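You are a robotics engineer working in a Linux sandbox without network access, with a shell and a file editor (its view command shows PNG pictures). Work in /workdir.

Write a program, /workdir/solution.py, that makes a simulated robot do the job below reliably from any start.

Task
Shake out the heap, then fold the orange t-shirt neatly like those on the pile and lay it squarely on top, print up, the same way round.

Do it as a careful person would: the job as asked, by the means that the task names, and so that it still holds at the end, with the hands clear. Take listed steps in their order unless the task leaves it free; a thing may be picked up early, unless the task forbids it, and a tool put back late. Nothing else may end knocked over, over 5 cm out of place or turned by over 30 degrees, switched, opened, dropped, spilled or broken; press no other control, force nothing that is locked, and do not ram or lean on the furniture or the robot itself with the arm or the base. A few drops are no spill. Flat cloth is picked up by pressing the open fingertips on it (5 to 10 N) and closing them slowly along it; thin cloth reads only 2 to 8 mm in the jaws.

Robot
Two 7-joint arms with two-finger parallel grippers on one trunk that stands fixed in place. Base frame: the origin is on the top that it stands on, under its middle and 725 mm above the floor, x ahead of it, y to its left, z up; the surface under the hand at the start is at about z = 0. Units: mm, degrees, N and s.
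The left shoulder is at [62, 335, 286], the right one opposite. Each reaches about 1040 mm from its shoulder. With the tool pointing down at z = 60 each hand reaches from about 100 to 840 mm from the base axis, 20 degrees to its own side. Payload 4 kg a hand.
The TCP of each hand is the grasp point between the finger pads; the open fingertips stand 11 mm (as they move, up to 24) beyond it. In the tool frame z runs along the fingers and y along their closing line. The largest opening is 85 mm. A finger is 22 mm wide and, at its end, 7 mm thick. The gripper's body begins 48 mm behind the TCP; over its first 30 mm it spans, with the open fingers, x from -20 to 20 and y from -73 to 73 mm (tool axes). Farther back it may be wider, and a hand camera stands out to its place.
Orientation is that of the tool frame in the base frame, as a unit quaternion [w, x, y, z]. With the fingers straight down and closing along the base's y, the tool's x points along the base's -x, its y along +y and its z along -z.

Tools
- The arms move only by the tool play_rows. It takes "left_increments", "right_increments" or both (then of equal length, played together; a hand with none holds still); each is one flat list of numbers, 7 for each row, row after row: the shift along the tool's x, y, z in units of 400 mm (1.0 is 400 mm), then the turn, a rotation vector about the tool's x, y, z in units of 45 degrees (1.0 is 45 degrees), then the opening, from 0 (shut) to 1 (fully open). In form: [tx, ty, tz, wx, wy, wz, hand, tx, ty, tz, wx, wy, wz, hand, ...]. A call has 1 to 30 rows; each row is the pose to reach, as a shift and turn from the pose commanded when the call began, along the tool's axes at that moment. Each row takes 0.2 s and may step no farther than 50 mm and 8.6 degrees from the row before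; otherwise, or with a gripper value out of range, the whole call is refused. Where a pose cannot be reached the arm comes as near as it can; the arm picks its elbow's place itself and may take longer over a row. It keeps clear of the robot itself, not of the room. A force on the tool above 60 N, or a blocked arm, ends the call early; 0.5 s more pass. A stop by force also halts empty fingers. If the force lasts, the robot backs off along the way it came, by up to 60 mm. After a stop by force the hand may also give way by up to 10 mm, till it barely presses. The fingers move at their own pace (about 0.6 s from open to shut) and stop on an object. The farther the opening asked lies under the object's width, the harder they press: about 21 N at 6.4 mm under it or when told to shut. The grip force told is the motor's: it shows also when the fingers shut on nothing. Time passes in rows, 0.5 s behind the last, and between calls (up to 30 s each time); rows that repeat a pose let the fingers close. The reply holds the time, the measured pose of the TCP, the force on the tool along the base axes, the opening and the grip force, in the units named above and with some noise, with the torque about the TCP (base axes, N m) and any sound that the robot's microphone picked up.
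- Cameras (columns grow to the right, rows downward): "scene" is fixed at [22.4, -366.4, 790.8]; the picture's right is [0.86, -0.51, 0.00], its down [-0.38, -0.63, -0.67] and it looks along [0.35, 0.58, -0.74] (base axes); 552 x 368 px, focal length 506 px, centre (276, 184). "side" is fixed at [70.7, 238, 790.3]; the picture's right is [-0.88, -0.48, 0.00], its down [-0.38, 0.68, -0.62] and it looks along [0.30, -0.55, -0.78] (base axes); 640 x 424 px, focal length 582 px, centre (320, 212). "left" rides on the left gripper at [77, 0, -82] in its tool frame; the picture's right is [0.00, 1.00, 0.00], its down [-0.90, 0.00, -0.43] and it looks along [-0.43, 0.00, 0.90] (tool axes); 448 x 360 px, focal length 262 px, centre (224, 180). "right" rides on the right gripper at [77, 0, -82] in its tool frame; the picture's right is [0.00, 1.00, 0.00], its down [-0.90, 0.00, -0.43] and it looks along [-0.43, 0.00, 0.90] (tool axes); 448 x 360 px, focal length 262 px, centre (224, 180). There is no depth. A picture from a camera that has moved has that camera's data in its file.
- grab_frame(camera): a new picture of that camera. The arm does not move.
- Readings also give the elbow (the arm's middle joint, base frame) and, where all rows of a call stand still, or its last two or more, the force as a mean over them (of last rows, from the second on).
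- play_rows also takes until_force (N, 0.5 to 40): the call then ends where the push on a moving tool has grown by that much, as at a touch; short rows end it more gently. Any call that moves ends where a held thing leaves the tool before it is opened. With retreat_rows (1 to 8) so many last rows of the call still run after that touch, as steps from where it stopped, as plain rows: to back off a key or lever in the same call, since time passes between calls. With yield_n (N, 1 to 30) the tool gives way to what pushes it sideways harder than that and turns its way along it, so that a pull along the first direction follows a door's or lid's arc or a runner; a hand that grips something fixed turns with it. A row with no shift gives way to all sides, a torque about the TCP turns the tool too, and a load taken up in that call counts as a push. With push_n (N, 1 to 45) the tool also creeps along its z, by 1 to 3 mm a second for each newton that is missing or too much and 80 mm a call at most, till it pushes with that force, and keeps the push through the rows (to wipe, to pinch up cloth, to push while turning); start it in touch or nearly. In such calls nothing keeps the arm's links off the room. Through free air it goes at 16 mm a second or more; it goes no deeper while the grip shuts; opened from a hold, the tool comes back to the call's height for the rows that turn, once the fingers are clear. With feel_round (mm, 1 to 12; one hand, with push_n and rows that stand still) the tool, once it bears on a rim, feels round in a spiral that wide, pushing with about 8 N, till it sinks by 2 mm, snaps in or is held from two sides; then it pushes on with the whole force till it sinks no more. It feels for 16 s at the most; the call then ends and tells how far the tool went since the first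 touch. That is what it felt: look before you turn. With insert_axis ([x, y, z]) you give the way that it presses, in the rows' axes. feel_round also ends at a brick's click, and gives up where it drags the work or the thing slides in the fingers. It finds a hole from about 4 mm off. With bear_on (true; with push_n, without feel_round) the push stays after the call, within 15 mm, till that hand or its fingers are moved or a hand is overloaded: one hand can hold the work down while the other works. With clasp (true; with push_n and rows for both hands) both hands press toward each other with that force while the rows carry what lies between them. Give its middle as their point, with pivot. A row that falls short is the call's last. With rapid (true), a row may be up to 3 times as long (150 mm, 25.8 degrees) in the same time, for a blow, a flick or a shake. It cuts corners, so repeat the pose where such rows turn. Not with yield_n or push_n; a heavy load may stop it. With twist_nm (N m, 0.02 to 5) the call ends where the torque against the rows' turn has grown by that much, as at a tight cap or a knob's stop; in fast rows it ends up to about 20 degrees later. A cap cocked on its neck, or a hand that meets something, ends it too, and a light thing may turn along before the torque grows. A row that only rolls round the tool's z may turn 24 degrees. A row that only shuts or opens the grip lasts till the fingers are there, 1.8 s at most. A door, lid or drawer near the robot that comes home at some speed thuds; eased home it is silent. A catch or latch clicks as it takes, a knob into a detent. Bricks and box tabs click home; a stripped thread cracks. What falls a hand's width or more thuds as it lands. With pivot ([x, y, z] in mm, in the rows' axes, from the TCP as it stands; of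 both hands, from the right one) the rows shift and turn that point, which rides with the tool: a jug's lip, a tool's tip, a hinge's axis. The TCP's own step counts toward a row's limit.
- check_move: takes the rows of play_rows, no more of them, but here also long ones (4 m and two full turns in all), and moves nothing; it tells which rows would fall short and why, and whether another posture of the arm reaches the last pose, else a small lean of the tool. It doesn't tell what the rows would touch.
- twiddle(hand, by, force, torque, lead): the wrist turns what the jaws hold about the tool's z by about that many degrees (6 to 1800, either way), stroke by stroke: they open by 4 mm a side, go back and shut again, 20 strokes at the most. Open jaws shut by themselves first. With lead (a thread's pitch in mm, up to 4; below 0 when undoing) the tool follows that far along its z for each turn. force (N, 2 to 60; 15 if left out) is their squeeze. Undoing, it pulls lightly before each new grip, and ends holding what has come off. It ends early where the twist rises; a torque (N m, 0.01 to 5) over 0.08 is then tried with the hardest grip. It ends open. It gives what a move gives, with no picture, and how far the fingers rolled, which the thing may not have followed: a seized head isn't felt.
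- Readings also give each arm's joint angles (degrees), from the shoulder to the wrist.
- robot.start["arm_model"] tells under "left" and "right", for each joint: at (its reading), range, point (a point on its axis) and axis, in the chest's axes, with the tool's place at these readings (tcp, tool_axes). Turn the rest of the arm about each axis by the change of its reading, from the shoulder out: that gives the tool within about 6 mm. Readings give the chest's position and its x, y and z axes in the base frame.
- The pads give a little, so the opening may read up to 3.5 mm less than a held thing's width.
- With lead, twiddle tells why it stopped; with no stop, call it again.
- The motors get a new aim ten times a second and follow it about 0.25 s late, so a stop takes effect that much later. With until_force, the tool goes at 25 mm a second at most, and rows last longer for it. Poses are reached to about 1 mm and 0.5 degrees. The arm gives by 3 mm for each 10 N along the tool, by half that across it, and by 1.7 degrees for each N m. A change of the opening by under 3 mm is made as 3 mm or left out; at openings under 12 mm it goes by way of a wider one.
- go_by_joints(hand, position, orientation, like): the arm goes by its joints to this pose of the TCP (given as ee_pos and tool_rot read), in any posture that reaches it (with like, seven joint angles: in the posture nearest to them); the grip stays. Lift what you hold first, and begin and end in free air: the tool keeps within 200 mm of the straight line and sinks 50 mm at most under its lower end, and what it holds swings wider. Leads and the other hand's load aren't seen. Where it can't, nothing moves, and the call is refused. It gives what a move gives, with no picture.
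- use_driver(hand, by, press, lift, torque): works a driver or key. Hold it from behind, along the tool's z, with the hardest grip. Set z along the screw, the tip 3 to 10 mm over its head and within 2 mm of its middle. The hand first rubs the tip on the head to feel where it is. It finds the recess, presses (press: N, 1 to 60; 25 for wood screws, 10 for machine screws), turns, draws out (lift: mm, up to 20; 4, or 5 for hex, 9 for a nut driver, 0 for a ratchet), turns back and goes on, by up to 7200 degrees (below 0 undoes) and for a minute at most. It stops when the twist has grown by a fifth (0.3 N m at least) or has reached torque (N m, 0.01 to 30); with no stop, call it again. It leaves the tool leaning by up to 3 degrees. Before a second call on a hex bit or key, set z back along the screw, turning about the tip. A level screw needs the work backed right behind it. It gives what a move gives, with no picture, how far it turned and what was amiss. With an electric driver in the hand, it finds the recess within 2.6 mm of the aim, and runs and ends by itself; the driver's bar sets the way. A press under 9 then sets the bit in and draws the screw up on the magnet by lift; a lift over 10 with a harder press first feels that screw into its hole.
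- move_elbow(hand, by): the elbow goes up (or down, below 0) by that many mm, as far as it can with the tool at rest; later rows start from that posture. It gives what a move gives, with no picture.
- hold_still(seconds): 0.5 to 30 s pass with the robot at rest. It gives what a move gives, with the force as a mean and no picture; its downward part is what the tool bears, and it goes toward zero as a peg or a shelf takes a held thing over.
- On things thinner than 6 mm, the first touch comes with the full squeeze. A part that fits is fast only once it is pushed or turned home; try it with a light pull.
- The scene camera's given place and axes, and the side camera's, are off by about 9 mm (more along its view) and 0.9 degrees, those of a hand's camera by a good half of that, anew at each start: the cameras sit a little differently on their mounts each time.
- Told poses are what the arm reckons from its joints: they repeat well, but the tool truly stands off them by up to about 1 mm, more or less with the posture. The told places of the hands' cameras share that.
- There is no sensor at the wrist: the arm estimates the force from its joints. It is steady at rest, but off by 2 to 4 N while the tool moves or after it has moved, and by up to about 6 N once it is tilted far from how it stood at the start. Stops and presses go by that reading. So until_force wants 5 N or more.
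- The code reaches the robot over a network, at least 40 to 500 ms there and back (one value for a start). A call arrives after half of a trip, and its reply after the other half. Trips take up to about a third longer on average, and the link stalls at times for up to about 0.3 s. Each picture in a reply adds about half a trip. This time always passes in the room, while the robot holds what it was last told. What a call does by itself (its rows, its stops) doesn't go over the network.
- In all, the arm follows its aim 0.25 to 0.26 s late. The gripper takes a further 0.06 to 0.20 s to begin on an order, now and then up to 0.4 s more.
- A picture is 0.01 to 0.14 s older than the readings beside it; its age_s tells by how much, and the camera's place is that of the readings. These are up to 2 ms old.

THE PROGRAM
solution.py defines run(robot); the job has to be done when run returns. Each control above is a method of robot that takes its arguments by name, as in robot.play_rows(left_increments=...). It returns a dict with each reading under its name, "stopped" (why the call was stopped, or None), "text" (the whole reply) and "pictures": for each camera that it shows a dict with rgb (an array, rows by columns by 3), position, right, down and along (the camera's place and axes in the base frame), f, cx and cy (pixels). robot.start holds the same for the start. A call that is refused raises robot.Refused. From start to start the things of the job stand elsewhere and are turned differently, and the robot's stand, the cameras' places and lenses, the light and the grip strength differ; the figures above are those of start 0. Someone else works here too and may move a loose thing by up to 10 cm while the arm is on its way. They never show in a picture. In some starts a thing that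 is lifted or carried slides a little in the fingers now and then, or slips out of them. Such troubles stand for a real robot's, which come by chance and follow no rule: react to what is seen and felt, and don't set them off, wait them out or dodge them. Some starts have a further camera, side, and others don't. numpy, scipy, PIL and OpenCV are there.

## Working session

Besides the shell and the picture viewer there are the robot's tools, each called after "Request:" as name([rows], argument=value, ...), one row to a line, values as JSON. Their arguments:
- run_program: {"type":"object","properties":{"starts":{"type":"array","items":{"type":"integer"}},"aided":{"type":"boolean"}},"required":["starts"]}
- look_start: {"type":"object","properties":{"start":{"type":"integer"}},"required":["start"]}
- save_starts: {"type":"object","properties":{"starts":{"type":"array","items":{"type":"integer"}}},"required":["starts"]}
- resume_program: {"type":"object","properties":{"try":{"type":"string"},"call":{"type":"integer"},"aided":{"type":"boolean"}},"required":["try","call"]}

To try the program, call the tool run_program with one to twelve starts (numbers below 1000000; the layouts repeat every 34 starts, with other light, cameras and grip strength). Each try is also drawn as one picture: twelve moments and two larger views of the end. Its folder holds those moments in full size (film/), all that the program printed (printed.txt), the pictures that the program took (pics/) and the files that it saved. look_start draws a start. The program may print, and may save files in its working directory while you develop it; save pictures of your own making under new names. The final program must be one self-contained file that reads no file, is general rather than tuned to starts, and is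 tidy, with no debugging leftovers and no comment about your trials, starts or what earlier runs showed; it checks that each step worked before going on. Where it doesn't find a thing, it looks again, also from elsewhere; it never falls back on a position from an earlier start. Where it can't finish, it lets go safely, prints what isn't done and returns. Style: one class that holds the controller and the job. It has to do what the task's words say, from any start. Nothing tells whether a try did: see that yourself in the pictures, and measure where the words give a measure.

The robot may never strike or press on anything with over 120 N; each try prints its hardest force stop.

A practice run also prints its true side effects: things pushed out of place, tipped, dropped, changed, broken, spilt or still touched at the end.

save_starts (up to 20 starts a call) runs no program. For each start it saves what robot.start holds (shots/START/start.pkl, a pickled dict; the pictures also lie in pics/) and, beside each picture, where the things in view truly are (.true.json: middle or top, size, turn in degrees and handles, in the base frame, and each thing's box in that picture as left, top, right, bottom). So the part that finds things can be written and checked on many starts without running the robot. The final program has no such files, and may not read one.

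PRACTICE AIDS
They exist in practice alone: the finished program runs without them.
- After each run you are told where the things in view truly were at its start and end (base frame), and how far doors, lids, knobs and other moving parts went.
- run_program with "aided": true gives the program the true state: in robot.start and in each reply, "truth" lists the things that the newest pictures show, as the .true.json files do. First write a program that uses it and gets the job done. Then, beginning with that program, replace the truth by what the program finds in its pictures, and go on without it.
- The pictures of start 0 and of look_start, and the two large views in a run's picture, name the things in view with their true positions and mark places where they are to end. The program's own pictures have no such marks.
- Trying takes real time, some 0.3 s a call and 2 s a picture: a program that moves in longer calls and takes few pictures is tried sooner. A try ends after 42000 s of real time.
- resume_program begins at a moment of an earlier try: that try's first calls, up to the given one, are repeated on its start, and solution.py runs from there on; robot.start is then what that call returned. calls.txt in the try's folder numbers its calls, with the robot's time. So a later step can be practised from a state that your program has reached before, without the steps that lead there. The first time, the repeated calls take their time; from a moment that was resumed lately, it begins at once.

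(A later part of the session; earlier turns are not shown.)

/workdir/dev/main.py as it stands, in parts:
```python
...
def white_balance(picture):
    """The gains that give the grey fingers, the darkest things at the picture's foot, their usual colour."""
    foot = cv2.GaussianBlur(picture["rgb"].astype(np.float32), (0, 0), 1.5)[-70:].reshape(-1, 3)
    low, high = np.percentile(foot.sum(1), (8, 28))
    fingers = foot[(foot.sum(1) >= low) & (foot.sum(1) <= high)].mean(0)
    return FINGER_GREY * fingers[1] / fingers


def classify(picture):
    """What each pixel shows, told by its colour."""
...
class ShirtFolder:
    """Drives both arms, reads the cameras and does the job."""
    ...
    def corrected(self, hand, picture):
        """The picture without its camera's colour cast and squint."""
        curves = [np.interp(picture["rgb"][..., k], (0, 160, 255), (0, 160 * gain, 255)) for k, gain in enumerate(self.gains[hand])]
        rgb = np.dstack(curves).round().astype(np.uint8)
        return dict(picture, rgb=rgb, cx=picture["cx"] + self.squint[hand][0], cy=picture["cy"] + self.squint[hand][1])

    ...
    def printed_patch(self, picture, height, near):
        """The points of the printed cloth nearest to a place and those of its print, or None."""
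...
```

```bash
cd /workdir; sed -n 850,1278p dev/main.py
```

```text
        heap = (tips.mean(0), bearing(tips[0] - tips[1]) + 90)
        near, far = min(norm(tips[0] - tips[1]) / 2 - inset, CUFF_SPAN / 2), CUFF_SPAN / 2
        paths = []
        for side in (1, -1):
            x = side * (norm(tips[0] - tips[1]) / 2 - inset)
            pick = self.laid_out(heap, [(x, 0, 9, 0, 0, 44), (x, 0, 120, 0, 0.4)])
            paths.append(self.joined(pick, self.laid_out(frame, [
                (side * near, 70, 410, 0, 1), (side * far, 70, 410, 0, 1), (side * far, -20 - CUFF_DRAG, hang, 0, 1),
                (side * far, 0.4 * hang - CUFF_DRAG / 2, 0.58 * hang, 0, 1.5), (side * far, hang - 10, 10, 0, 2)])))
        return paths

    def relay_paths(self, hem, edges, inset, frame, flip):
        """The hem is lifted at two edges (x, y); the shirt is laid on the frame, its collar first."""
        length = PATTERN[-1, 1] * self.pile_size[1]
        top, turn = length + HEM_DRAG, 180 * flip
        rows = [(top - 25, length + 10, 1), (top - 5, length - 25, 1), ((top + 20) / 2, length / 2 - 10, 1.4), (inset, 7, 2)]
        if not flip:
            rows = [(top - 70 - DIP, length + 10, 1), (top - 55 - DIP, length - 25, 1), (top - 50, length - 20 - DIP, 1)] + rows
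        paths = []
        for edge, side in zip(edges, (1, -1) if flip else (-1, 1)):
            x = side * norm(edges[0] - edges[1]) / 2
            pick = self.laid_out(hem, [self.edge_grip(edge, inset, EDGE_TIP), (edge[0], edge[1] + 50, 130, 0, 0.4)])
            paths.append(self.joined(pick, self.laid_out(frame, [(x, y, z, turn, stage) for y, z, stage in rows])))
        return paths

    def fold_path(self, start, end, inset, tip, landing, steps):
        """An edge of the cloth is carried in an arc from one place to another."""
        line = ((start + end) / 2, bearing(end - start))
        reach, u = norm(end - start) / 2 - inset, np.linspace(0, 1, steps + 1)[1:]
        along = reach * (u - 0.5 - np.cos(np.pi * u) / 2) + OVERSHOOT * u
        height = 6 + (landing - 6) * u + FOLD_LIFT * reach * over(np.sin(np.pi * u)) ** 0.8
        grip = self.edge_grip(local(line, start), inset, tip)
        return self.laid_out(line, [grip] + [(0, y, z, 0, 2 * t) for y, z, t in zip(along, height, u)])

    def carry_paths(self, end, grips, length, inset, angle):
        """The folded shirt is lifted at one end, turned over and laid on the pile, the other end first.

        The angle tells which end is held: 0 is the collar's, 180 the fold's.
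        """
        hang, top, level = length - grips[:, 1].mean() - inset / 2, length + (CARRY_DRAG if abs(angle) > 90 else FOLD_DRAG), self.pile_height
        goal = (self.pile[0] + length / 2 * unit(self.pile[1] - angle), end[1] + wrap(self.pile[1] - angle - end[1]))
        pivot = self.shoulder[self.carrier(self.pile[0])][:2]
        a, b = world(end, (0, 0.8 * hang)) - pivot, world(goal, (0, -top)) - pivot
        frames = [(pivot + (norm(a) + t * (norm(b) - norm(a))) * unit(bearing(a) + t * wrap(bearing(b) - bearing(a))),
                   end[1] + t * (goal[1] - end[1])) for t in (0, 0.25, 0.5, 0.75)]
        paths = []
        for grip in grips:
            x, last = grip[0] + np.sign(grip[0]) * CARRY_TAUT, grip[1] + inset / 2
            pick = self.laid_out(end, [self.edge_grip(grip, inset, CARRY_TIP), (x, 0.3 * hang, 0.5 * hang, 0, 0.25)])
            swing = [self.laid_out(frame, [(x, 0, hang + level + 30, 0, 0.6 + 0.1 * k)]) for k, frame in enumerate(frames)]
            lay = self.laid_out(goal, [(x, -y, z + level, 0, stage) for y, z, stage in (
                (top, hang + 15, 1), (top - 10, hang - 8, 1), (top - 0.45 * (top - last), 0.6 * hang, 1.4),
                (last + 0.17 * hang, 0.28 * hang, 1.85), (last, CARRY_LANDING, 2))])
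            paths.append(np.concatenate([pick, *swing, lay]))
        return paths

    # ---- where to fold

    def pattern(self):
        """Points round the flat shirt and within it, in its own frame."""
        rim = np.concatenate([np.linspace(a, b, 8, endpoint=False) for a, b in zip(PATTERN, PATTERN[1:])])
        half = np.r_[rim, list(product((0.18, 0.53), (0.3, 0.6, 0.9, 1.2, 1.5)))] * self.pile_size
        return np.r_[half, half * [-1, 1]]

    def side_line(self, frame, side):
        """The frame whose x axis is a side fold, heading for the shirt's middle."""
        ends = np.array([(side * HEM_WIDTH / 2, 0), (side * SHOULDER_WIDTH / 2, 1.8)]) * self.pile_size
        return world(frame, ends[0]), frame[1] + bearing(ends[1] - ends[0]) + 90 * (side - 1)

    def relay_cost(self, hem, frame, flip=False, edges=None):
        edges = np.array([(-0.74, 0), (0.74, 0)]) * self.pile_size if edges is None else edges
        return dear(self.share(self.relay_paths(hem, edges, INSET, frame, flip), HANGING, True)[1])

    def try_holds(self):
        """Finds the ways to hold the folded shirt by which the arms can bring it to the pile."""
        for angle, margins, extra in HOLDS:
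            inward = np.array([(1, 0), (-1, 0)])
            grips = inward * (np.c_[list(margins)] - HEM_WIDTH * self.pile_size[0] / 2) if margins else np.zeros((1, 2))
            paths = self.carry_paths((self.pile[0], self.pile[1] - angle), grips, self.pile_size[1], CARRY_INSET, angle)
            if len(self.usable_holds) < 2 and self.share([path[-5:] for path in paths], CARRYING)[1] < 12:
                self.usable_holds.append((angle, margins, extra))
        if not self.usable_holds:
            raise RuntimeError("the pile is out of the arms' reach")

    def plan_carry(self, frame, cloth, inset, rough=False):
        """The best way to carry the folded shirt to the pile: the cost, want of margin, ways and the edges to pinch."""
        middle = world(frame, np.percentile(local(frame, cloth), (2, 98), axis=0).mean(0))
        best = (np.inf,)
        for angle, margins, extra in self.usable_holds:
            extra -= self.usable_holds[0][2]
            if extra >= best[0]:
                break
            outward = unit(frame[1] + angle)
            reach = np.percentile((cloth - middle) @ outward, 99.5)
            end = (middle + reach * outward, frame[1] + angle + 180)
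            x, y = local(end, cloth).T
            grips = corners(end, cloth, margins) if margins else np.array([(0, y[np.abs(x) < 6].min())])
            paths = self.carry_paths(end, grips, 2 * reach, inset + (DEEPER if abs(angle) < 90 else 0), angle)
            _, want, plan, hands = self.share(paths, CARRYING, rough)
            edges = {hand: (world(end, grip), -outward) for hand, grip in zip(hands, grips)}
            best = min(best, (dear(want) + extra, want, plan, edges), key=lambda item: item[0])
            self.tried = getattr(self, "tried", [])[-12:] + [(round(angle), margins, round(want))]
        return best

    def folding_costs(self, frame):
        """Step by step, what it costs the arms to lay a shirt on this frame, to fold it and to stack it."""
        (hem, _), (sleeve, level), (_, length) = PATTERN[[1, 4, -1]] * self.pile_size
        width, crease = HEM_WIDTH * self.pile_size[0], length / 2
        grips = np.array([(-1, 0), (1, 0)]) * (width / 2 - 10)
        packet = np.stack(np.meshgrid(np.linspace(-width / 2, width / 2, 30), np.linspace(crease, length - 8, 30)), -1)
        yield self.plan_carry(frame, world(frame, packet.reshape(-1, 2)), CARRY_INSET, True)[0]
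        folds = [[((side * x, y), (side * (width - x), y)) for x, y in ((hem, 25), (sleeve, level))] for side in (-1, 1)]
        for moves in folds + [zip(grips, grips + [0, 2 * crease])]:
            yield dear(self.share([self.fold_path(*world(frame, move), INSET, 5, 15, 2) for move in moves], FOLDING, True)[1])
        yield self.relay_cost(frame, frame)

    def laying_outline(self):
        """The room that the shirt takes while it is laid flat, and the fingers beside it while it is folded."""
        outline = self.pattern()
        collar, hem = outline[:, 1] > 1.6 * self.pile_size[1], (outline[:, 1] == 0) & (np.abs(outline[:, 0]) < 0.55 * self.pile_size[0])
        sides = outline[(np.abs(outline[:, 0]) > 0.8 * self.pile_size[0]) & (outline[:, 1] < 45)]
        return np.r_[outline, outline[collar] + [0, HEM_DRAG / 2], outline[hem] - [0, 24], sides + np.sign(sides) * [22, 0]]

    def choose_place(self, headings, outline, costs):
        """The frame on which this outline has room and the arms' costs (a generator for a frame) are least."""
        middle = outline.mean(0)

        def crowding(centres, heading):
            points = centres[:, None] + world((0, heading), outline - middle)
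            room = np.minimum(lookup(self.space, points).min(1), -local(self.wall, points)[..., 1].max(1) - 20)
            return dear(over(12 - room) * 0.7) + 0.12 * over(45 - room) + 0.01 * norm(centres - [400, -40])

        def frame_at(centre, heading):
            return centre - world((0, heading), middle), heading

        def attempt(centre, heading):
            limit = tried[min(3, len(tried) - 1)][0] if len(tried) > 3 else np.inf
            total = crowding(centre[None], heading)[0]
            steps = costs(frame_at(centre, heading))
            while total < limit:
                cost = next(steps, None)
                if cost is None:
                    tried.append((total, centre, heading))
                    tried.sort(key=lambda item: item[0])
                    return
                total += cost

        centres = np.array(list(product(range(130, 660, 15), range(-450, 400, 15))), float)
        seeds, tried = [], []
        for heading in headings:
            prior = crowding(centres, heading)
            for _ in range(3):
                k = prior.argmin()
                seeds.append((prior[k], centres[k], heading))
                prior[norm(centres - centres[k]) < 70] = np.inf
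        seeds.sort(key=lambda seed: seed[0])
        for k in range(len(seeds) + 240):
            if k < len(seeds):
                attempt(*seeds[k][1:])
            else:
                hopeful = [seed for seed in seeds if seed[0] < tried[0][0] - 5]
                pool = (hopeful or tried[:4], tried[:4], hopeful or tried[:1], tried[:1])[k % 4]
                _, centre, heading = pool[self.random.integers(len(pool))]
                attempt(centre + self.random.normal(0, 14, 2), heading + self.random.normal(0, 6))
            if tried[0][0] < 3 + 0.05 * k:
                break
        return frame_at(*tried[0][1:])

    # ---- handling the cloth

    def edge_is_there(self, hand, edge, inward, slack):
        chart = flatten(self.picture(hand), 6)
        inner, outer = (edge + inward * depth + np.array(list(product((-3, 0, 3), repeat=2))) for depth in (18, -slack))
        bare = (lookup(chart, inner) == MAT) | (lookup(chart, inner) == WOOD) & ~lookup(self.mat, inner)
        covered = np.isin(lookup(chart, outer), (CLOTH, WOOD)) & lookup(self.mat, outer)
        return bare.mean() < 0.5 and covered.mean() < 0.5

    def nip(self, edges, slide):
        """Presses the fingertips on the cloth and shuts them; if the hand slides, its inner finger stays in place."""
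        shut, rows = np.array([0, 0, 0, 0, 0.2, 0.4, 0.6, 0.8, 1, 1, 1]), {}
        for hand, (_, inward) in edges.items():
            rows[hand] = np.tile(self.pose(hand), (len(shut), 1))
            rows[hand][:, :2] += shut[:, None] * inward * (self.opening[hand] / 2 if slide else 4)
            rows[hand][:, 6] *= (1 - shut) * (self.opening[hand] * (1 - shut) > 12)
        return self.play(rows, push_n=PRESS)

    @staticmethod
    def deepen(way, inward, flip):
        """Changes a way, so that both fingertips come down on the cloth and its edge still lands in the same place."""
        closing = attitude(way[2:])[:, :2, 1]
        closing *= np.sign(closing[0] @ inward) * (-1 if flip else 1)
        way[3:, :2] += 18 * np.linspace(0, 1.2, len(closing)).clip(0, 1)[1:, None] * closing[1:]
        way[:3, :2] += 18 * inward
        way[:3, 4:6] -= (way[2, 4:6] @ inward) * inward
        way[:3, 6] = 36

    def pinch(self, plan, want, edges, check, slack=28, slide=True, flip=True):
        """Pinches the cloth at these edges (hand -> point, way in); tells whether all hands hold it, else they let go."""
        if want > CLEARANCE + 5:
            raise RuntimeError("the cloth lies out of the arms' reach")
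        for hand, (edge, inward) in edges.items():
            if slide and lookup(self.clutter, edge - 12 * inward) < 14:
                self.deepen(plan[hand], inward, flip)
        try:
            self.travel(plan)
        except RuntimeError:
            self.good_tilts.clear()
            return False
        arrived = self.move({hand: plan[hand][1:2] for hand in edges})
        if arrived and (not check or all(self.edge_is_there(hand, *edges[hand], slack) for hand in edges)):
            if self.move({hand: [drawn_back(plan[hand][2], by) for by in (22, 8, 0)] for hand in edges}) and self.nip(edges, slide):
                missed = {hand: edge for hand, edge in edges.items() if self.now[hand + "_grip_width"] < 1.35}
                if (not missed or self.nip_deeper(plan, missed, flip)) and self.holds(edges):
                    return True
        self.let_go(edges)
        return False

    def nip_deeper(self, plan, edges, flip):
        """Pinches once more, farther in."""
        ways = {}
        for hand, (_, inward) in edges.items():
            self.deepen(plan[hand], inward, flip)
            ways[hand] = [drawn_back(self.pose(hand), 25)] + [drawn_back(plan[hand][2], by) for by in (25, 25, 8, 0)]
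        return self.move(ways) and self.nip(edges, False)

    def let_go(self, hands):
        """Opens the fingers and draws the hands back and up."""
        ways = {}
        for hand in hands:
            here = np.r_[self.pose(hand)[:6], max(self.opening[hand], AJAR)]
            ways[hand] = [here, drawn_back(here, 40), drawn_back(here, 40) + RAISED]
        self.move(ways)

    def lay(self, ways, first=3, turn_back=False):
        """Carries the cloth along these ways and lets it go; tells whether nothing slipped or stopped the hands.

        After a slip they go on, unless they are to turn back; after any other stop they go back the way they came.
        """
        done = self.move({hand: way[first:-2] for hand, way in ways.items()}, 34)
        if not done:
            reached = 2 + sum(norm(way[2:-2, :3] - self.pose(hand)[:3]) for hand, way in ways.items()).argmin()
            onward = "left the tool" in self.now["stopped"] and not turn_back
            rest = {hand: way[min(reached + 1, len(way) - 3):-2] if onward else np.array(way[max(reached - 1, 2):1:-1])
                    for hand, way in ways.items()}
            for way in rest.values():
                way[:, 6] = 0
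                way[-1, 2] += 6
            self.move(rest, 34)
        done = done and self.holds(ways)
        self.let_go(ways)
        return done

    def shake(self, heading):
        swing = np.r_[45 * unit(heading), 20, 0, 0, 0, 0]
        beats = np.array([0, 1, 1, -1, -1, 1, 1, -1, -1, 0])[:, None]
        self.play({hand: self.pose(hand) + beats * swing for hand in HANDS}, rapid=True)

    # ---- the job

    def shake_out(self, place, attempt, frame=None):
        """Lifts the cloth by its sleeves (if it has no frame, by two far tips), shakes it and lays it out."""
        rim = cv2.convexHull(self.cloth.astype(np.float32))[:, 0].astype(float)
        if frame is not None:
            ends = rim[(local(frame, rim) @ [[-1, 1], [0.1, 0.1]]).argmax(0)]
        elif len(self.cloth) * CELL ** 2 < 1.3 * self.pile_size.prod() or attempt % 3 == 2:
            ends = rim[list(np.unravel_index(norm(rim[:, None] - rim).argmax(), (len(rim),) * 2))]
        else:
            tips = cv2.approxPolyDP(rim.astype(np.float32), 22, True)[:, 0].astype(float)
            ends = np.roll(tips, 1 - norm(tips - np.roll(tips, 1, 0)).argmax(), 0)[:2]
        ends = ends[np.argsort(local(self.wall, ends)[:, 0])]
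        line = unit(bearing(ends[0] - ends[1]))
        tips = []
        for end, outward in zip(ends, (line, -line)):
            tip = self.cloth[((self.cloth - end) @ outward > -30) & (norm(self.cloth - end) < 55)].mean(0)
            tips.append(tip + outward * ((end - tip) @ outward))
        tips, inset, hang = np.array(tips), CUFF_INSET + 5 * (attempt % 3), 285 if frame is None else 335

        def costs(frame):
            yield dear(self.share(self.shake_paths(tips, inset, hang, frame), HANGING, True)[1])
            yield min(self.relay_cost(frame, place), self.relay_cost(frame, frame) + 15)

        outline = self.pattern()[self.pattern()[:, 1] < 1.3 * self.pile_size[1]]
        outline[outline[:, 1] == 0, 1] -= CUFF_DRAG / 2
        frame = self.choose_place(range(105, 256, 15), outline, costs)
        _, want, plan, hands = self.share(self.shake_paths(tips, inset, hang, frame), HANGING)
        if not self.pinch(plan, want, dict(zip(hands, zip(tips, (-line, line)))), attempt < 3, slack=60, slide=False):
            self.see_shirt(self.cloth, 10)
            return False
        self.move({hand: way[3:5] for hand, way in plan.items()})
        self.move({hand: way[5:6] for hand, way in plan.items()}, step=12, until_force=7)
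        held = self.holds(HANDS)
        for hand, way in plan.items():
            way[6:, :2] += self.pose(hand)[:2] - way[5, :2]
        self.shake(frame[1])
        self.lay(plan, 6)
        for hand in HANDS:
            if not self.squint[hand].any():
                self.calibrate(hand, world(frame, outline).mean(0))
        self.see_shirt(world(frame, outline))
        return held

    def relay(self, hem, half, place, attempt):
        """Lifts the shirt by its hem and lays it flat on its front; tells whether it could be brought to this place."""
        x, y = local(hem, self.cloth).T
        edges = np.array([(at, y[np.abs(x - at) < 11].min()) for at in (22 - half, half - 22)])
        inset, flip, frame = INSET + 2 + 4 * (attempt % 3), self.print_up, place

        def costs(stop):
            yield self.relay_cost(hem, stop, flip, edges)
            yield self.relay_cost(stop, place)

        if min(self.relay_cost(hem, place, flip, edges) for _ in range(3)) > dear(18):
            frame = self.choose_place(range(0, 360, 15), self.laying_outline(), costs)
        _, want, plan, hands = self.share(self.relay_paths(hem, edges, inset, frame, flip), HANGING)
        if not self.pinch(plan, want, {hand: (world(hem, edge), unit(hem[1])) for hand, edge in zip(hands, edges)}, attempt < 5, flip=flip):
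            self.see_shirt(self.cloth)
            return False
        self.lay(plan)
        self.see_shirt(world(frame, self.pattern()))
        return frame is place

    def spread(self):
        """Shakes the shirt out and lays it flat on its front; gives its frame and length."""
        place = self.choose_place(self.pile[1] + np.arange(90, 271, 15), self.laying_outline(), self.folding_costs)
        self.see_shirt(self.cloth, 10)
        shaken = laid = False
        for attempt in range(9):
            hem = self.find_hem() if shaken else None
            if hem is None:
                shaken, laid = self.shake_out(place, attempt) or shaken, False
                continue
            frame, length = self.align(hem[0])
            if laid and not self.print_up and self.collar_shows(frame):
                if self.lies_flat(frame, length, 3 * attempt):
                    return frame, length
                self.shake_out(place, attempt, frame)
                laid = False
            else:
                laid = self.relay(*hem, place, attempt)
        raise RuntimeError("the shirt doesn't come to lie flat")

    def overhang(self, line, bands):
        """In each band along a fold line, the farthest edge (x, y) of the cloth that is still behind it."""
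        x, y = local(line, self.cloth).T
        edges = []
        for low, high in np.sort(bands):
            band = (x > low) & (x < high)
            if band.any() and y[band].min() < -30:
                edges.append((x[band & (y < y[band].min() + 8)].mean(), y[band].min()))
        return edges

    def turn_over(self, choices, inset, tip, landing, attempt):
        """Carries edges of the cloth over by the first choice of moves (start, end) that is within reach."""
        best = (np.inf,)
        for moves in choices:
            paths = [self.fold_path(start, end, inset + 3 * attempt, tip, landing, 6) for start, end in moves]
            best = min(best, (*self.share(paths, FOLDING)[1:], moves, paths), key=lambda item: item[0])
            if best[0] < 10:
                break
        want, plan, hands, moves, paths = best
        edges = {hand: (move[0], unit(path[0, 3])) for hand, move, path in zip(hands, moves, paths)}
        if self.pinch(plan, want, edges, attempt < 2, slack=40):
            self.lay({hand: plan[hand] for hand in hands})
        self.see_shirt(self.cloth, 0.6 * landing)

    def fold_side(self, frame, length, side):
        """Folds one side in, held at the hem and the sleeve; tells whether nothing is left beyond the fold."""
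        line, hem = self.side_line(frame, side), min(self.ends(frame, [0.72 * side * self.pile_size[0]])[0, 0], 25)
        bands = [side * np.array([(hem + low, hem + low + 22), (0.55 * length, high * length)])
                 for low, high in ((10, 0.9), (10, 0.72), (36, 0.66))]
        for attempt in range(4):
            if not self.overhang(line, bands[0]):
                break
            choices = [[world(line, [(x, y), (x, -y)]) for x, y in self.overhang(line, band)] for band in bands]
            self.turn_over(filter(None, choices), INSET, EDGE_TIP, 10, attempt)
        return not self.overhang(line, bands[0])

    def fold_up(self, frame):
        """Folds the hem up to the shoulders; tells whether it stays there."""
        for attempt in range(5):
            y = local(frame, self.cloth)[:, 1]
            if np.ptp(y) < self.pile_size[1] + 50 or attempt == 4:
                return np.ptp(y) < self.pile_size[1] + 50
            starts = corners(frame, self.cloth, 8)
            ends = np.c_[starts[:, 0] - starts[:, 0].mean(), [y.max() - HEM_SHORT] * 2]
            self.turn_over([list(zip(world(frame, starts), world(frame, ends)))], HALF_INSET, HALF_TIP, 20, attempt)

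    def stack(self, frame):
        """Lays the folded shirt on the pile; tells whether it got there, or came undone."""
        for attempt in range(4):
            if not self.is_oblong() or abs(np.ptp(local(frame, self.cloth)[:, 1]) - self.pile_size[1]) > 40:
                return False
            self.study_pile(self.pile[0])
            _, want, plan, edges = self.plan_carry(frame, self.cloth, CARRY_INSET + 2 * attempt)
            if self.pinch(plan, want, edges, attempt < 2, slack=50) and self.lay({hand: plan[hand] for hand in edges}, turn_back=True):
                return True
            self.see_shirt(self.cloth, 12)
        return False

    def inspect(self):
        """Checks that the shirt lies print up within the pile's edges."""
        picture, = self.look_at({self.carrier(self.pile[0]): np.r_[self.pile[0], self.pile_top]}, 380)
        seen = self.printed_patch(picture, self.pile_top + 20, self.pile[0])
        if seen is None or np.percentile(self.off_pile(seen[0]), 99.8) > 25:
            raise RuntimeError("the shirt doesn't lie squarely on the pile")

    def work(self):
        self.survey()
        self.try_holds()
        for _ in range(3):
            frame, length = self.spread()
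            if all(self.fold_side(frame, length, side) for side in (-1, 1)) and self.is_oblong():
                frame, _ = self.align(frame, folded=True)
                if self.fold_up(frame) and self.stack(frame):
                    return self.inspect()
        raise RuntimeError("its folds don't stay")

    def run(self):
        try:
            self.work()
        except (RuntimeError, self.robot.Refused) as trouble:
            print("Not done: the shirt isn't neatly on the pile, because", trouble)
            shut = [hand for hand in HANDS if self.opening[hand] < AJAR]
            if shut:
                self.let_go(shut)


def run(robot):
    ShirtFolder(robot).run()
```

```bash
cd /workdir; ls runs | tail; ls runs/019* | head -30; cat dev/wrap.py; cat dev/sum.sh; cat dev/stages.py; cat dev/fin.py
```

```text
019_start172
019_start173
019_start174
019_start176
019_start181
019_start182
019_start183
019_start185
019_start195
019_start202
runs/019_start170:
calls.pkl
calls.txt
cloth16.npy
cloth20.npy
cloth24.npy
cloth28.npy
cloth32.npy
cloth8.npy
film
film.png
log.txt
pics
printed.txt
solution.py
space170.png
squints.pkl
state17.pkl
state40.pkl
state52.pkl
state63.pkl
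state74.pkl
state87.pkl

runs/019_start171:
calls.pkl
calls.txt
cloth16.npy
cloth20.npy
cloth24.npy


# ======== DEV
import re, os, time, traceback, sys, pickle
STATE = 'opening wall space mat sill things clutter pile pile_size pile_top pile_height pile_print cloth print_up squint'.split()
VARIANTS = {}; RESUME = None
def run(robot):
    mock = hasattr(type(robot), 'mock')
    st = robot.mock if mock else int((re.findall(r'start(\d+)', os.getcwd()) or [0])[0])
    out = sys.stdout if mock else open('log.txt', 'w'); t0 = time.time()
    globals().update(VARIANTS.get(st, {})); globals().update(VARIANTS.get('all', {}))
    resumed = not mock and robot.start['time'] > 1
    if resumed: robot.start.setdefault('arm_model', pickle.load(open(f'/workdir/shots/{st}/start.pkl', 'rb'))['arm_model'])
    job = ShirtFolder(robot); truth = {}; calls = []
    class Spy:
        Refused = robot.Refused
        def __getattr__(self, name):
            def call(**k):
                r = getattr(robot, name)(**k); calls.append((name, k, {a: b for a, b in r.items() if a not in ('pictures', 'arm_model')})); return r
            return call
    if not mock: job.robot = Spy()
    def say(*a): print(f"[{time.time()-t0:4.0f} {job.now['time']:5.1f}]", *a, file=out, flush=True)
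    say(st, VARIANTS.get(st))
    def R(x):
        if isinstance(x, dict): return {k: R(v) for k, v in x.items()}
        if isinstance(x, (tuple, list)): return [R(v) for v in x]
        if isinstance(x, np.ndarray): return np.round(x).astype(int).tolist() if x.size < 12 else '..'
        return round(float(x)) if isinstance(x, (float, np.floating)) else x
    def spy(name, show):
        f = getattr(job, name)
        def g(*a, **k):
            r = f(*a, **k); s = show(r, *a, **k)
            if s is not None: say(name, s)
            return r
        setattr(job, name, g)
    grab = robot.grab_frame; shots = []; squints = []
    def picture(hand):
        r = grab(camera=hand); shots.append(hand)
        for t in r.get('truth') or []:
            if t['name'] == 'orange t-shirt' or t['name'].startswith('folded') and t['centre'][2] > 28: truth[t['name'][0]] = t
        p = r['pictures'][hand]; squints.append(job.squint[hand].tolist())
        return job.corrected(hand, p) if not mock else dict(p, cx=p['cx'] + job.squint[hand][0], cy=p['cy'] + job.squint[hand][1])
    job.picture = picture
    W = lambda: [job.now[h + '_grip_width'] for h in HANDS]
    def T():
        t = truth.get('o'); return '' if t is None else f"T own{R([c[:2] for c in t['own_corners']])} neck{R(t['neck'])} open{t['lies_open']} top{t['top_z']}"
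    def note(r, rows, **k):
        l = [x[:150] for x in job.now['text'].split('\n') if 'stopped' in x or 'reach' in x or 'leant' in x or 'sound' in x.lower() or 'thud' in x]
        return l or None
    spy('play', note)
    spy('swing', lambda r, h, q: (h, r, R(np.abs(job.joints(h) - q).max())))
    spy('route', lambda r, e, d: None if len(r) < 3 and job.route_margin(r) > 16 else ([''.join(h[0] for h in l) for l in r], R(job.route_margin(r))))
    route = job.route
    def guarded(ends, d):
        try: return route(ends, d)
        except RuntimeError:
            say('STUCK', [(h, R(job.joints(h)), R(q), R(job.ease(h, job.joints(h))[0]), R(job.ease(h, q)[0])) for h, q in ends.items()])
            pickle.dump(({k: v for k, v in job.now.items() if k != 'pictures'}, ends, job.arm, {k: v for k, v in vars(job).items() if k in STATE}), open(f'stuck{st}.pkl', 'wb')); raise
    job.route = guarded
    spy('study_pile', lambda r, n: (R(job.pile), R(job.pile_size), R(job.pile_top), 'T', 'f' in truth and (truth['f']['centre'], truth['f']['yaw'] + 90)))
    spy('survey', lambda r: ('wall', R(job.wall[0] @ unit(job.wall[1])), R(job.wall[1])))
    spy('choose_place', lambda r, hd, o, c: (R(world(r, o.mean(0))), R(r[1]), 'room', R(lookup(job.space, world(r, o)).min()), R(list(c(r))), 'n', 0))
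    def tilt(p, e): return f'l{p[4:6] @ e:.0f}p{abs(p[4:6] @ left_of(e)):.0f}'
    def shut():
        c = [c for c in calls[-2:] if 'push_n' in c[1]]
        return [(c[0][2][h + '_grip_width'], round(c[0][2][h + '_ee_pos'][2])) for h in HANDS] if c else None
    spy('pinch', lambda r, plan, want, edges, *a, **k: (r, 'want', R(want), shut(), {h[0]: (R(e[0]), tilt(plan[h][2], e[1]), R(norm(plan[h][-3, 4:6]))) for h, e in edges.items()}, len(calls)))
    spy('try_holds', lambda r: job.usable_holds)
    spy('feel_pile', lambda r: (R(r), job.now['text'].count('stopped')))
    spy('nip_deeper', lambda r, plan, edges, flip: (list(edges), r, W()))
    spy('plan_carry', lambda r, f, c, i, rough=False: None if rough else (R(r[0]), job.tried[-4:], 'size', R(np.ptp(local(f, c), axis=0))))
    spy('calibrate', lambda r, h, m: (h, np.round(job.squint[h], 1).tolist()))
    spy('collar_shows', lambda r, *a: None if r else 'no')
    spy('edge_is_there', lambda r, *a: None if r else a[0] + ' NO')
    spy('shake', lambda r, h: (W(), 'span', R(norm(job.pose('left')[:3] - job.pose('right')[:3]))))
    spy('lay', lambda r, *a, **k: None if r else 'LOST')
    def seen(r, *a):
        np.save(f'cloth{len(shots)}.npy', job.cloth.astype('f4')) if not mock else None
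        if not mock: pickle.dump({k: v for k, v in vars(job).items() if k in STATE}, open(f'state{len(calls)}.pkl', 'wb'))
        return f"#{len(shots)} c{len(calls)} area {len(job.cloth) * CELL ** 2 / 1000:.0f} print {job.print_up} " + T()
    spy('see_shirt', seen)
    spy('find_hem', lambda r: str(R(r)))
    spy('align', lambda r, f, **k: [[R(r[0][0]), round(float(r[0][1]), 1)], R(r[1])])
    spy('is_oblong', lambda r: None if r else 'NO')
    spy('deepen', lambda r, *a: '')
    spy('lies_flat', lambda r, *a: r)
    spy('fold_side', lambda r, *a: r)
    def charted(r, p):
        if not mock or os.environ.get('CHART'): cv2.imwrite(f'space{st}.png', np.clip(128 + job.space * 2, 0, 255).astype('u1')[::-1, ::-1])
    spy('chart_table', charted)
    def film(tag):
        for cam in ('scene', 'side'):
            try: cv2.imwrite(f'shot_{tag}_{cam}.png', grab(camera=cam)['pictures'][cam]['rgb'][..., ::-1])
            except Exception: pass
    job.film = film
    extra(job, say, spy, truth, R, T)
    if resumed:
        vars(job).update(pickle.load(open('/workdir/runs/' + RESUME['state'], 'rb'))); job.work = lambda: RESUME['go'](job)
    try:
        job.run()
    except Exception:
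        say(traceback.format_exc()[-900:]); print('crash')
    if not mock: pickle.dump(squints, open('squints.pkl', 'wb')); pickle.dump(calls, open('calls.pkl', 'wb'))
    say('end', T(), truth.get('o', {}).get('corners'))
#!/bin/bash
b=$1; shift
for s in "$@"; do echo -n "== $s $(tail -1 /workdir/runs/${b}_start$s/log.txt | cut -c1-13): "; grep -E "choose_place|pinch \(False|flat False|LOST|NO|play|nip_deeper|STUCK|collar|feel|study|align|plan_carry|deepen|hem None" /workdir/runs/${b}_start$s/log.txt | grep -v "see_shirt\|force on the tool changed" | sed -E "s/^\[[^]]*\] //; s/, 'T', False//; s/, 'n', 0//; s/plan_carry \(([0-9]+), .*(\([^()]*(\([^()]*\))?[^()]*\))\], 'size'/carry \1 \2/; s/, /,/g; s/'//g; s/choose_place/cp/; s/study_pile/sp/; s/edge_is_there/edge/; s/pinch \(False.*/pinchF/; s/\[\[\[/[/; s/[][]+/ /g" | cut -c1-110 | tr '\n' ';'; echo; done
# stages.py out batch starts... : one row per start, a tile for every look at the shirt (turned to the shirt's last frame)
import sys,re,glob,os,json,cv2,numpy as np
sys.path.insert(0,'/workdir/dev')
from mos import load,ortho
out,batch=sys.argv[1:3]; rows=[]; RES=float(os.environ.get('RES',2.6)); SKIP=int(os.environ.get('SKIP',1)); W=int(os.environ.get('W',500))
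for st in sys.argv[3:]:
    d=f'/workdir/runs/{batch}_start{st}'; text=open(d+'/log.txt').read(); log=text.split('\n')
    fs=[f for f in sorted(glob.glob(d+'/pics/*_left.png')+glob.glob(d+'/pics/*_right.png')) if not os.path.basename(f).startswith('000')]
    ims=[]; hd=0; A=r'align \[\[\[.*?\], (.*?)\]'
    for i,l in enumerate(log):
        m=re.search(r'see_shirt #(\d+)',l)
        if m:
            k=int(m[1]); c=np.load(f'{d}/cloth{k}.npy'); a=re.search(A,' '.join(log[i+1:i+4]))
            if a: hd=float(a[1])
            im=ortho([load(f) for f in fs[k-2:k]],(c.min(0)+c.max(0))/2,hd,W,500,RES,8); cv2.putText(im,f'{st}#{k}',(3,14),0,.45,(0,255,255),1); ims.append(im)
    ims=ims[SKIP:]
    m=re.findall(r"study_pile \(\[\[(.*?), (.*?)\], (.*?)\]",text)
    if len(m)>1: ims.append(ortho([load(fs[-1])],(float(m[-1][0]),float(m[-1][1])),float(m[-1][2]),W,500,RES,60))
    rows.append(ims)
n=min(max(map(len,rows)),int(os.environ.get('N',9))); z=np.zeros_like(rows[0][0]); R=[]
for r in rows:
    for i in range(0,len(r),n): R.append(np.hstack((r[i:i+n]+[z]*n)[:n]))
cv2.imwrite(out,np.vstack(R)[...,::-1],[cv2.IMWRITE_JPEG_QUALITY,90])
# fin.py out batch starts : the last hand picture of each run, enlarged
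import sys,glob,cv2,numpy as np,re,os
sys.path.insert(0,'/workdir/dev')
from mos import load,ortho
ims=[]
for st in sys.argv[3:]:
    d=f'/workdir/runs/{sys.argv[2]}_start{st}'; log=open(d+'/log.txt').read()
    fs=[f for f in sorted(glob.glob(d+'/pics/*_left.png')+glob.glob(d+'/pics/*_right.png'))]
    m=re.findall(r"study_pile \(\[\[(.*?), (.*?)\], (.*?)\]",log)[-1]
    im=ortho([load(fs[-1])],(float(m[0]),float(m[1])),float(m[2]),300,320,float(os.environ.get('RES',0.9)),66); cv2.putText(im,st,(3,14),0,.5,(0,255,255),1); ims.append(im)
n=min(6,len(ims))
while len(ims)%n: ims.append(np.zeros_like(ims[0]))
cv2.imwrite(sys.argv[1],np.vstack([np.hstack(ims[i:i+n]) for i in range(0,len(ims),n)])[...,::-1],[cv2.IMWRITE_JPEG_QUALITY,90])
```

```bash
cd /workdir; for s in 174 202; do cat runs/019_start$s/log.txt | cut -c1-200; ls runs/019_start$s/pics | grep png | tr '\n' ' '; done; cat dev/mos.py
python3 - <<'E'
import cv2,glob,numpy as np
rows=[]
for s in (174,202):
    fs=sorted(glob.glob(f'runs/019_start{s}/pics/*.png'))[-8:]
    ims=[cv2.resize(cv2.imread(f),(336,270)) for f in fs]
    rows+= [np.hstack(ims[:4]),np.hstack(ims[4:])]
cv2.imwrite('/tmp/a.jpg',np.vstack(rows))
E
```

```text
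[   0   0.0] 174 {'HOLDS': [(40, None, 0), (-40, None, 0)]}
[  24   5.7] swing ('left', True, 3)
[  30   7.1] swing ('right', True, 1)
[  62  14.5] swing ('left', True, 2)
[  67  15.6] swing ('right', True, 1)
[  85  21.5] swing ('left', True, 9)
[  89  23.0] swing ('right', True, 1)
[ 110  28.9] swing ('left', True, 9)
[ 134  34.6] swing ('left', True, 9)
[ 154  38.9] swing ('left', True, 9)
[ 166  41.0] end  None
000_left.png 000_right.png 000_scene.png 000_side.png 005_left.png 006_right.png 011_left.png 012_right.png 017_right.png 019_right.png 023_right.png 025_right.png 029_right.png 031_right.png 035_right.png 037_right.png [   0   0.0] 202 {'FOLD_DRAG': 10, 'HEM_SHORT': 22}
[  20   5.0] swing ('left', True, 2)
[  29   7.2] swing ('right', True, 4)
[  73  17.7] swing ('left', True, 1)
[  78  19.8] swing ('right', True, 1)
[  98  25.5] swing ('right', True, 1)
[ 118  30.8] swing ('right', True, 1)
[ 139  35.6] swing ('right', True, 2)
[ 160  40.0] swing ('right', True, 3)
[ 171  42.1] end  None
000_left.png 000_right.png 000_scene.png 000_side.png 005_left.png 006_right.png 013_left.png 014_right.png 018_right.png 020_right.png 024_right.png 026_right.png 029_right.png 032_right.png 035_right.png 038_right.png # mos.py out cols cx cy heading W H res z  run:idx ...   (idx-th left/right pair of a run) ; up = heading
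import sys,json,glob,cv2,numpy as np,os
def load(f):
    p=json.load(open(f.replace('.png','.json'))); p['rgb']=cv2.imread(f)[...,::-1].copy()
    d=os.path.dirname(os.path.dirname(f))
    if os.path.exists(d+'/squints.pkl'):
        import pickle; S=pickle.load(open(d+'/squints.pkl','rb')); fs=[g for g in sorted(glob.glob(d+'/pics/*_left.png')+glob.glob(d+'/pics/*_right.png')) if not os.path.basename(g).startswith('000')]
        if f in fs and fs.index(f)<len(S): p['cx']+=S[fs.index(f)][0]; p['cy']+=S[fs.index(f)][1]
    return p
def ortho(ps,c,heading,W,H,res,z):
    e=np.array([np.cos(np.radians(heading)),np.sin(np.radians(heading))]); r=np.array([e[1],-e[0]])
    Y,X=np.meshgrid(np.arange(H/2,-H/2,-res),np.arange(-W/2,W/2,res),indexing='ij')
    Q=np.dstack([c[0]+X*r[0]+Y*e[0],c[1]+X*r[1]+Y*e[1],np.full(X.shape,z)]); out=np.zeros(X.shape+(3,),np.uint8); best=np.full(X.shape,-1e9)
    for p in ps:
        P=Q-p['position']; w=P@p['along']; u=P@p['right']/w*p['f']+p['cx']-.5; v=P@p['down']/w*p['f']+p['cy']-.5
        im=cv2.remap(p['rgb'],u.astype('f4'),v.astype('f4'),cv2.INTER_CUBIC); h,wd=p['rgb'].shape[:2]
        ok=(w>0)&(u>0)&(u<wd-1)&(v>0)&(v<h-1); sc=np.where(ok,-np.linalg.norm(P[...,:2],axis=-1)-1000*((v>205)&(wd<500)),-1e9)
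        m=sc>best; out[m]=im[m]; best[m]=sc[m]
    for y in range(-int(H/2)//50*50,int(H/2)+1,50):
        for x in range(-int(W/2)//50*50,int(W/2)+1,50): cv2.circle(out,(int((x+W/2)/res),int((H/2-y)/res)),2 if x==0 and y==0 else 1,(0,0,255),-1)
    return out
def looks(run):
    fs=sorted(glob.glob(f'/workdir/runs/{run}/pics/*_left.png')+glob.glob(f'/workdir/runs/{run}/pics/*_right.png')); G=[]; last=-9
    for f in fs:
        k=int(os.path.basename(f)[:3])
        if k==0: continue
        if k>last+1: G.append([])
        G[-1].append(f); last=k
    return G
if __name__=='__main__':
    out,cols=sys.argv[1],int(sys.argv[2]); cx,cy,hd,W,H,res,z=map(float,sys.argv[3:10]); ims=[]
    for a in sys.argv[10:]:
        run,ks=a.split(':'); run=run.replace('s','_start')
        for k in ks.split(','):
            G=looks(run); im=ortho([load(f) for f in G[int(k)]] if int(k)<len(G) else [],(cx,cy),hd,W,H,res,z); cv2.putText(im,f'{run[4:]}:{k}',(3,14),0,.45,(0,255,255),1); ims.append(im)
    while len(ims)%cols: ims.append(np.zeros_like(ims[0]))
    cv2.imwrite(out,np.vstack([np.hstack(ims[i:i+cols]) for i in range(0,len(ims),cols)])[...,::-1],[cv2.IMWRITE_JPEG_QUALITY,88])
```

View /tmp/a.jpg

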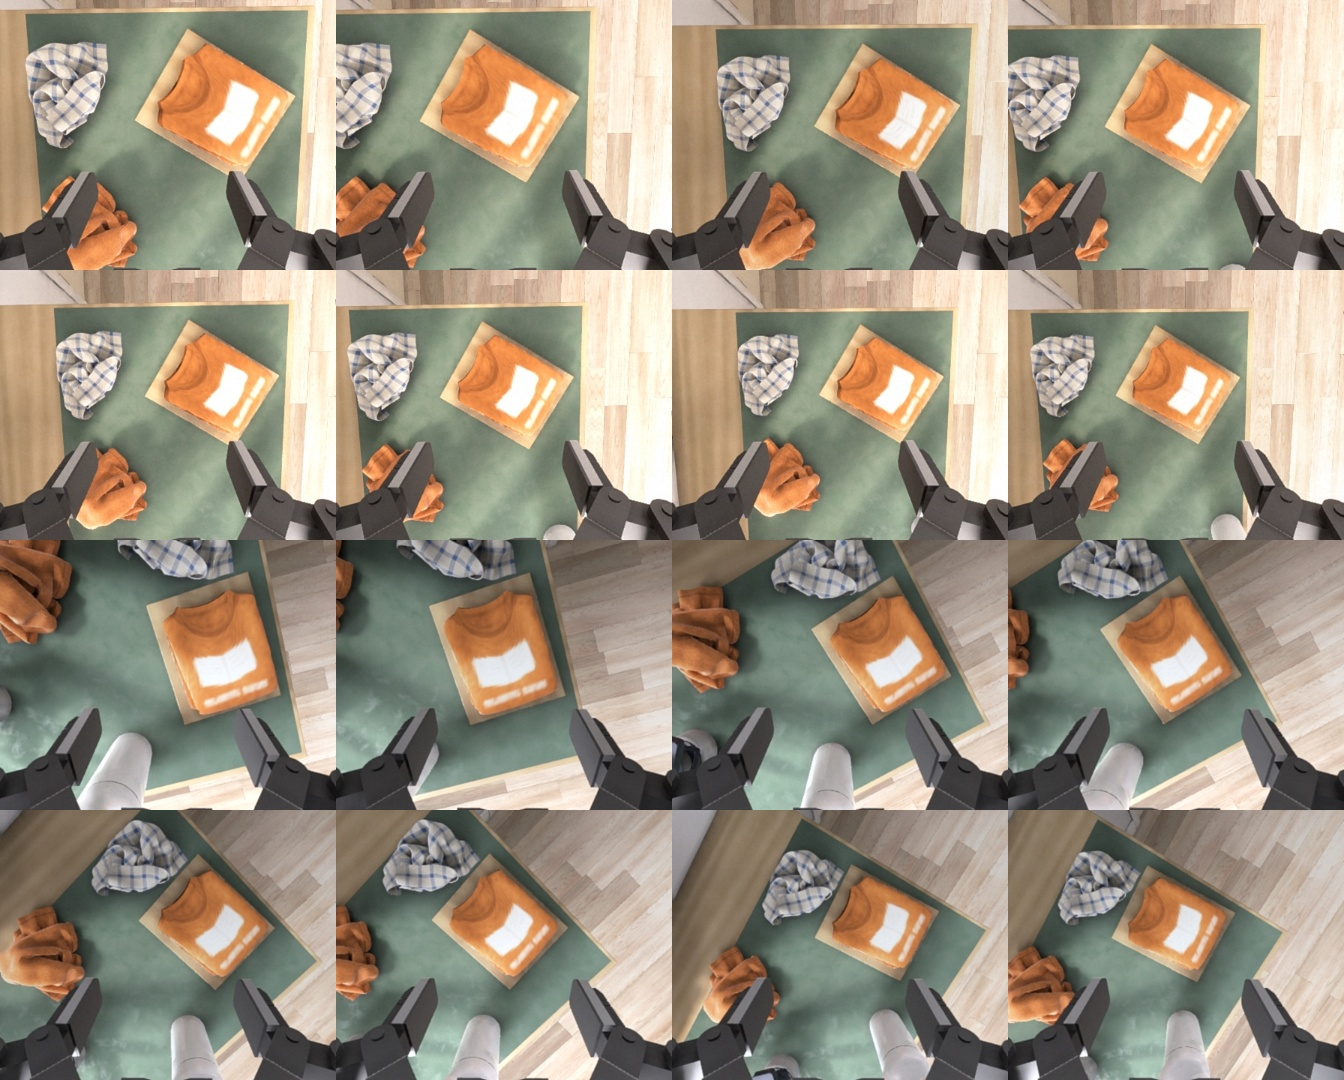

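```bash
cd /workdir; cat > dev/spv.py <<'E'
# spv.py out batch:start ... : the first study_pile pair of each run through the program's own code
import sys,glob,json,os,cv2,numpy as np,re,pickle
sys.path.insert(0,'/workdir/dev')
import main as M
def load(f):
    p=json.load(open(f.replace('.png','.json'))); p['rgb']=cv2.imread(f)[...,::-1].copy()
    for k in ('position','right','down','along'): p[k]=np.array(p[k])
    return p
ims=[]
for a in sys.argv[2:]:
    b,st=a.split(':'); d=f'/workdir/runs/{b}_start{st}'
    job=M.ShirtFolder.__new__(M.ShirtFolder); job.squint={h:np.zeros(2) for h in M.HANDS}
    job.gains={h:M.white_balance(load(f'{d}/pics/000_{h}.png')) for h in M.HANDS}
    fs=[f for f in sorted(glob.glob(d+'/pics/*_left.png')+glob.glob(d+'/pics/*_right.png')) if not os.path.basename(f).startswith('000')]
    n=[int(os.path.basename(f)[:3]) for f in fs]; hs=[f.split('_')[-1][:-4] for f in fs]
    k=[i for i in range(4,len(fs)-1) if hs[i]==hs[i+1] and n[i+1]==n[i]+2][0]
    ps=[job.corrected(hs[k],load(f)) for f in fs[k:k+2]]
    p=ps[1]; near=(p['position']+p['along']*(p['position'][2]-50)/-p['along'][2])[:2]
    seen=[job.printed_patch(p,0,near) for p in ps]
    print(a,np.round(job.gains[hs[k]],2),[None if s is None else (len(s[0]),len(s[1])) for s in seen],end=' ')
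    top=48
    if all(s is not None for s in seen):
        base=ps[0]['position'][:2]-ps[1]['position'][:2]; par=(seen[1][1].mean(0)-seen[0][1].mean(0))@base/(base@base); top=ps[1]['position'][2]*par/(1+par)
        pts,pr=job.printed_patch(ps[1],top,near) or seen[1]; c,size,ang=cv2.minAreaRect(pts.astype('f4'))
        print('top',round(top),np.round(c),np.round(np.sort(size)),round(ang%90,1),'fill',round(len(pts)*M.CELL**2/np.prod(size),2),end='')
    print()
    pal=np.array([(0,0,0),(128,128,128),(0,120,0),(200,200,120),(255,100,0)],np.uint8)
    ims.append(np.vstack([ps[1]['rgb'],pal[M.classify(ps[1])]]))
cv2.imwrite(sys.argv[1],np.hstack(ims[:4])[...,::-1])
E
python3 dev/spv.py /tmp/a.jpg 019:174 019:202 019:170 019:172
```

```text
019:174 [0.96 1.   1.03] [(4106, 1176), (3954, 1176)] top 29 [ 469. -528.] [179. 195.] 15.1 fill 0.61
019:202 [1.02 1.   0.95] [(5167, 1206), None] 
019:170 [1.01 1.   0.98] [(7369, 1164), (7243, 1149)] top 47 [ 347. -417.] [178. 216.] 62.4 fill 0.92
019:172 [0.95 1.   1.06] [None, None] 
```

View /tmp/a.jpg

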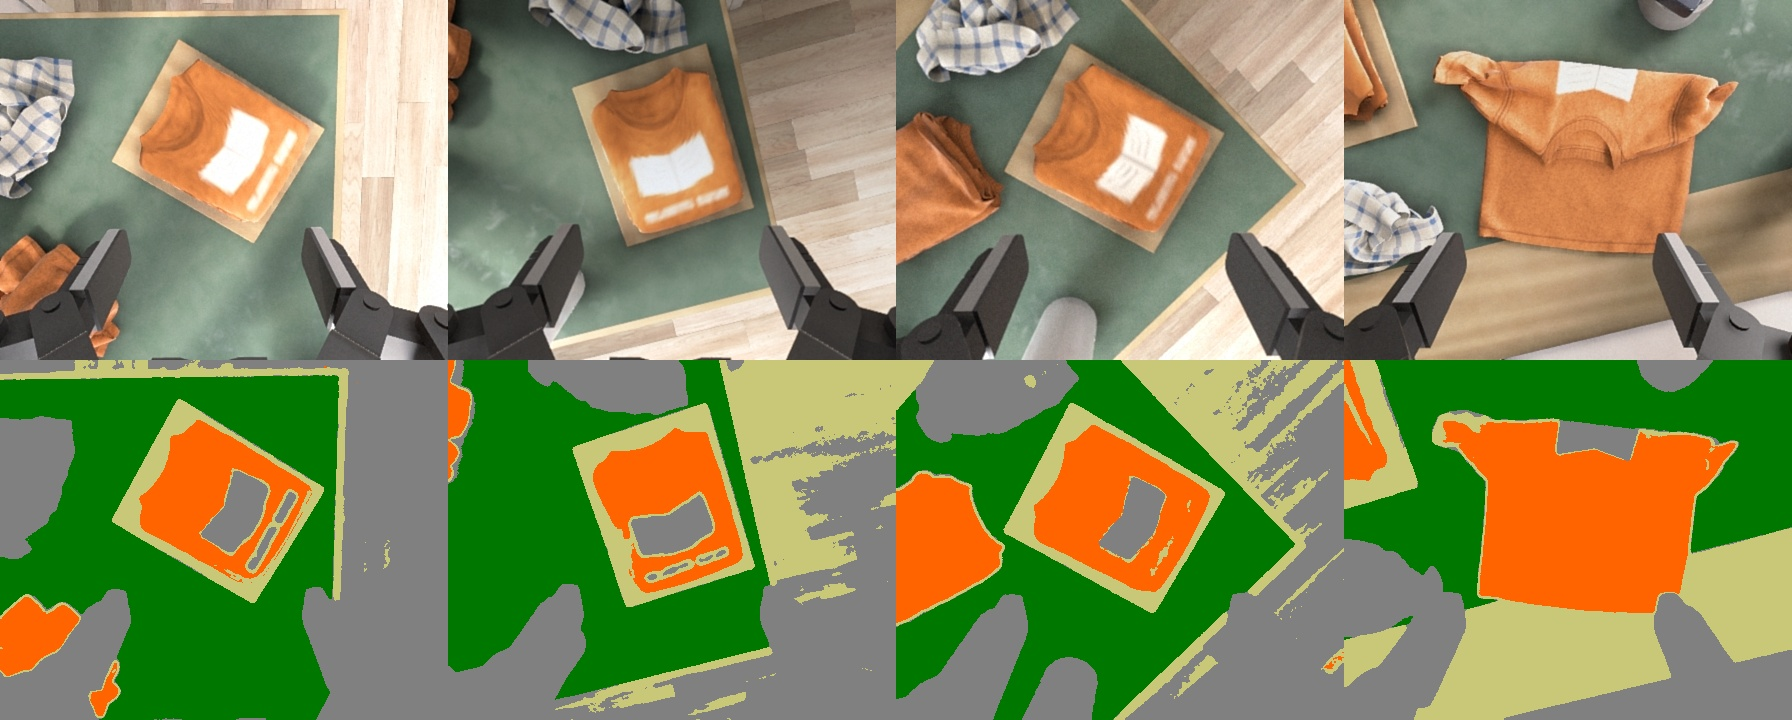

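```bash
cd /workdir; cat shots/0/pics/000_scene.true.json | head -c 2500; echo; cat dev/piles.json | head -c 600; ls runs | sed 's/_.*//' | uniq -c | tr '\n' ' '
```

```text
{"time_s": 0.0, "things": [{"name": "orange t-shirt", "centre": [312.0, 15.0, 32.0], "corners": [[212.0, -36.0, 4.0], [436.0, -16.0, 8.0], [407.0, 69.0, 2.0], [190.0, 17.0, 3.0]], "top_z": 111.0, "own_corners": [[269.0, -52.0, 1.0], [306.0, 12.0, 1.0], [421.0, -4.0, 1.0], [218.0, 16.0, 1.0]], "lies_open": 0.21, "neck": [380.0, 69.0, 5.0], "box": [247, 232, 375, 340]}, {"name": "folded orange t-shirt", "centre": [345.0, -415.0, 37.0], "size": [189.0, 229.0, 21.0], "yaw": -29.0, "tilt": 0, "foot_top_z": [27.0, 48.0]}, {"name": "checked duster", "centre": [525.0, -221.0, 21.0], "corners": [[542.0, -359.0, 1.0], [615.0, -265.0, 10.0], [513.0, -124.0, 4.0], [453.0, -147.0, 14.0]], "top_z": 56.0, "own_corners": [[520.0, -249.0, 1.0], [482.0, -140.0, 1.0], [514.0, -173.0, 44.0], [542.0, -359.0, 1.0]], "lies_open": 0.21, "box": [431, 295, 552, 368]}, {"name": "folded orange t-shirt", "centre": [342.0, -407.0, 16.0], "size": [189.0, 229.0, 21.0], "yaw": -31.0, "tilt": 0, "foot_top_z": [6.0, 27.0]}, {"name": "shirt board", "centre": [344.0, -408.0, 3.0], "size": [220.0, 270.0, 6.0], "yaw": -30.0, "tilt": 0, "foot_top_z": [0.0, 6.0]}]}
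{"23":[[-75,-529],1],"21":[[-87,-649],16]}
      1 002       1 004       3 005       8 006      12 007      12 008      12 009       1 010       1 011      12 012      12 013       1 014      12 015      12 016      12 019 
```

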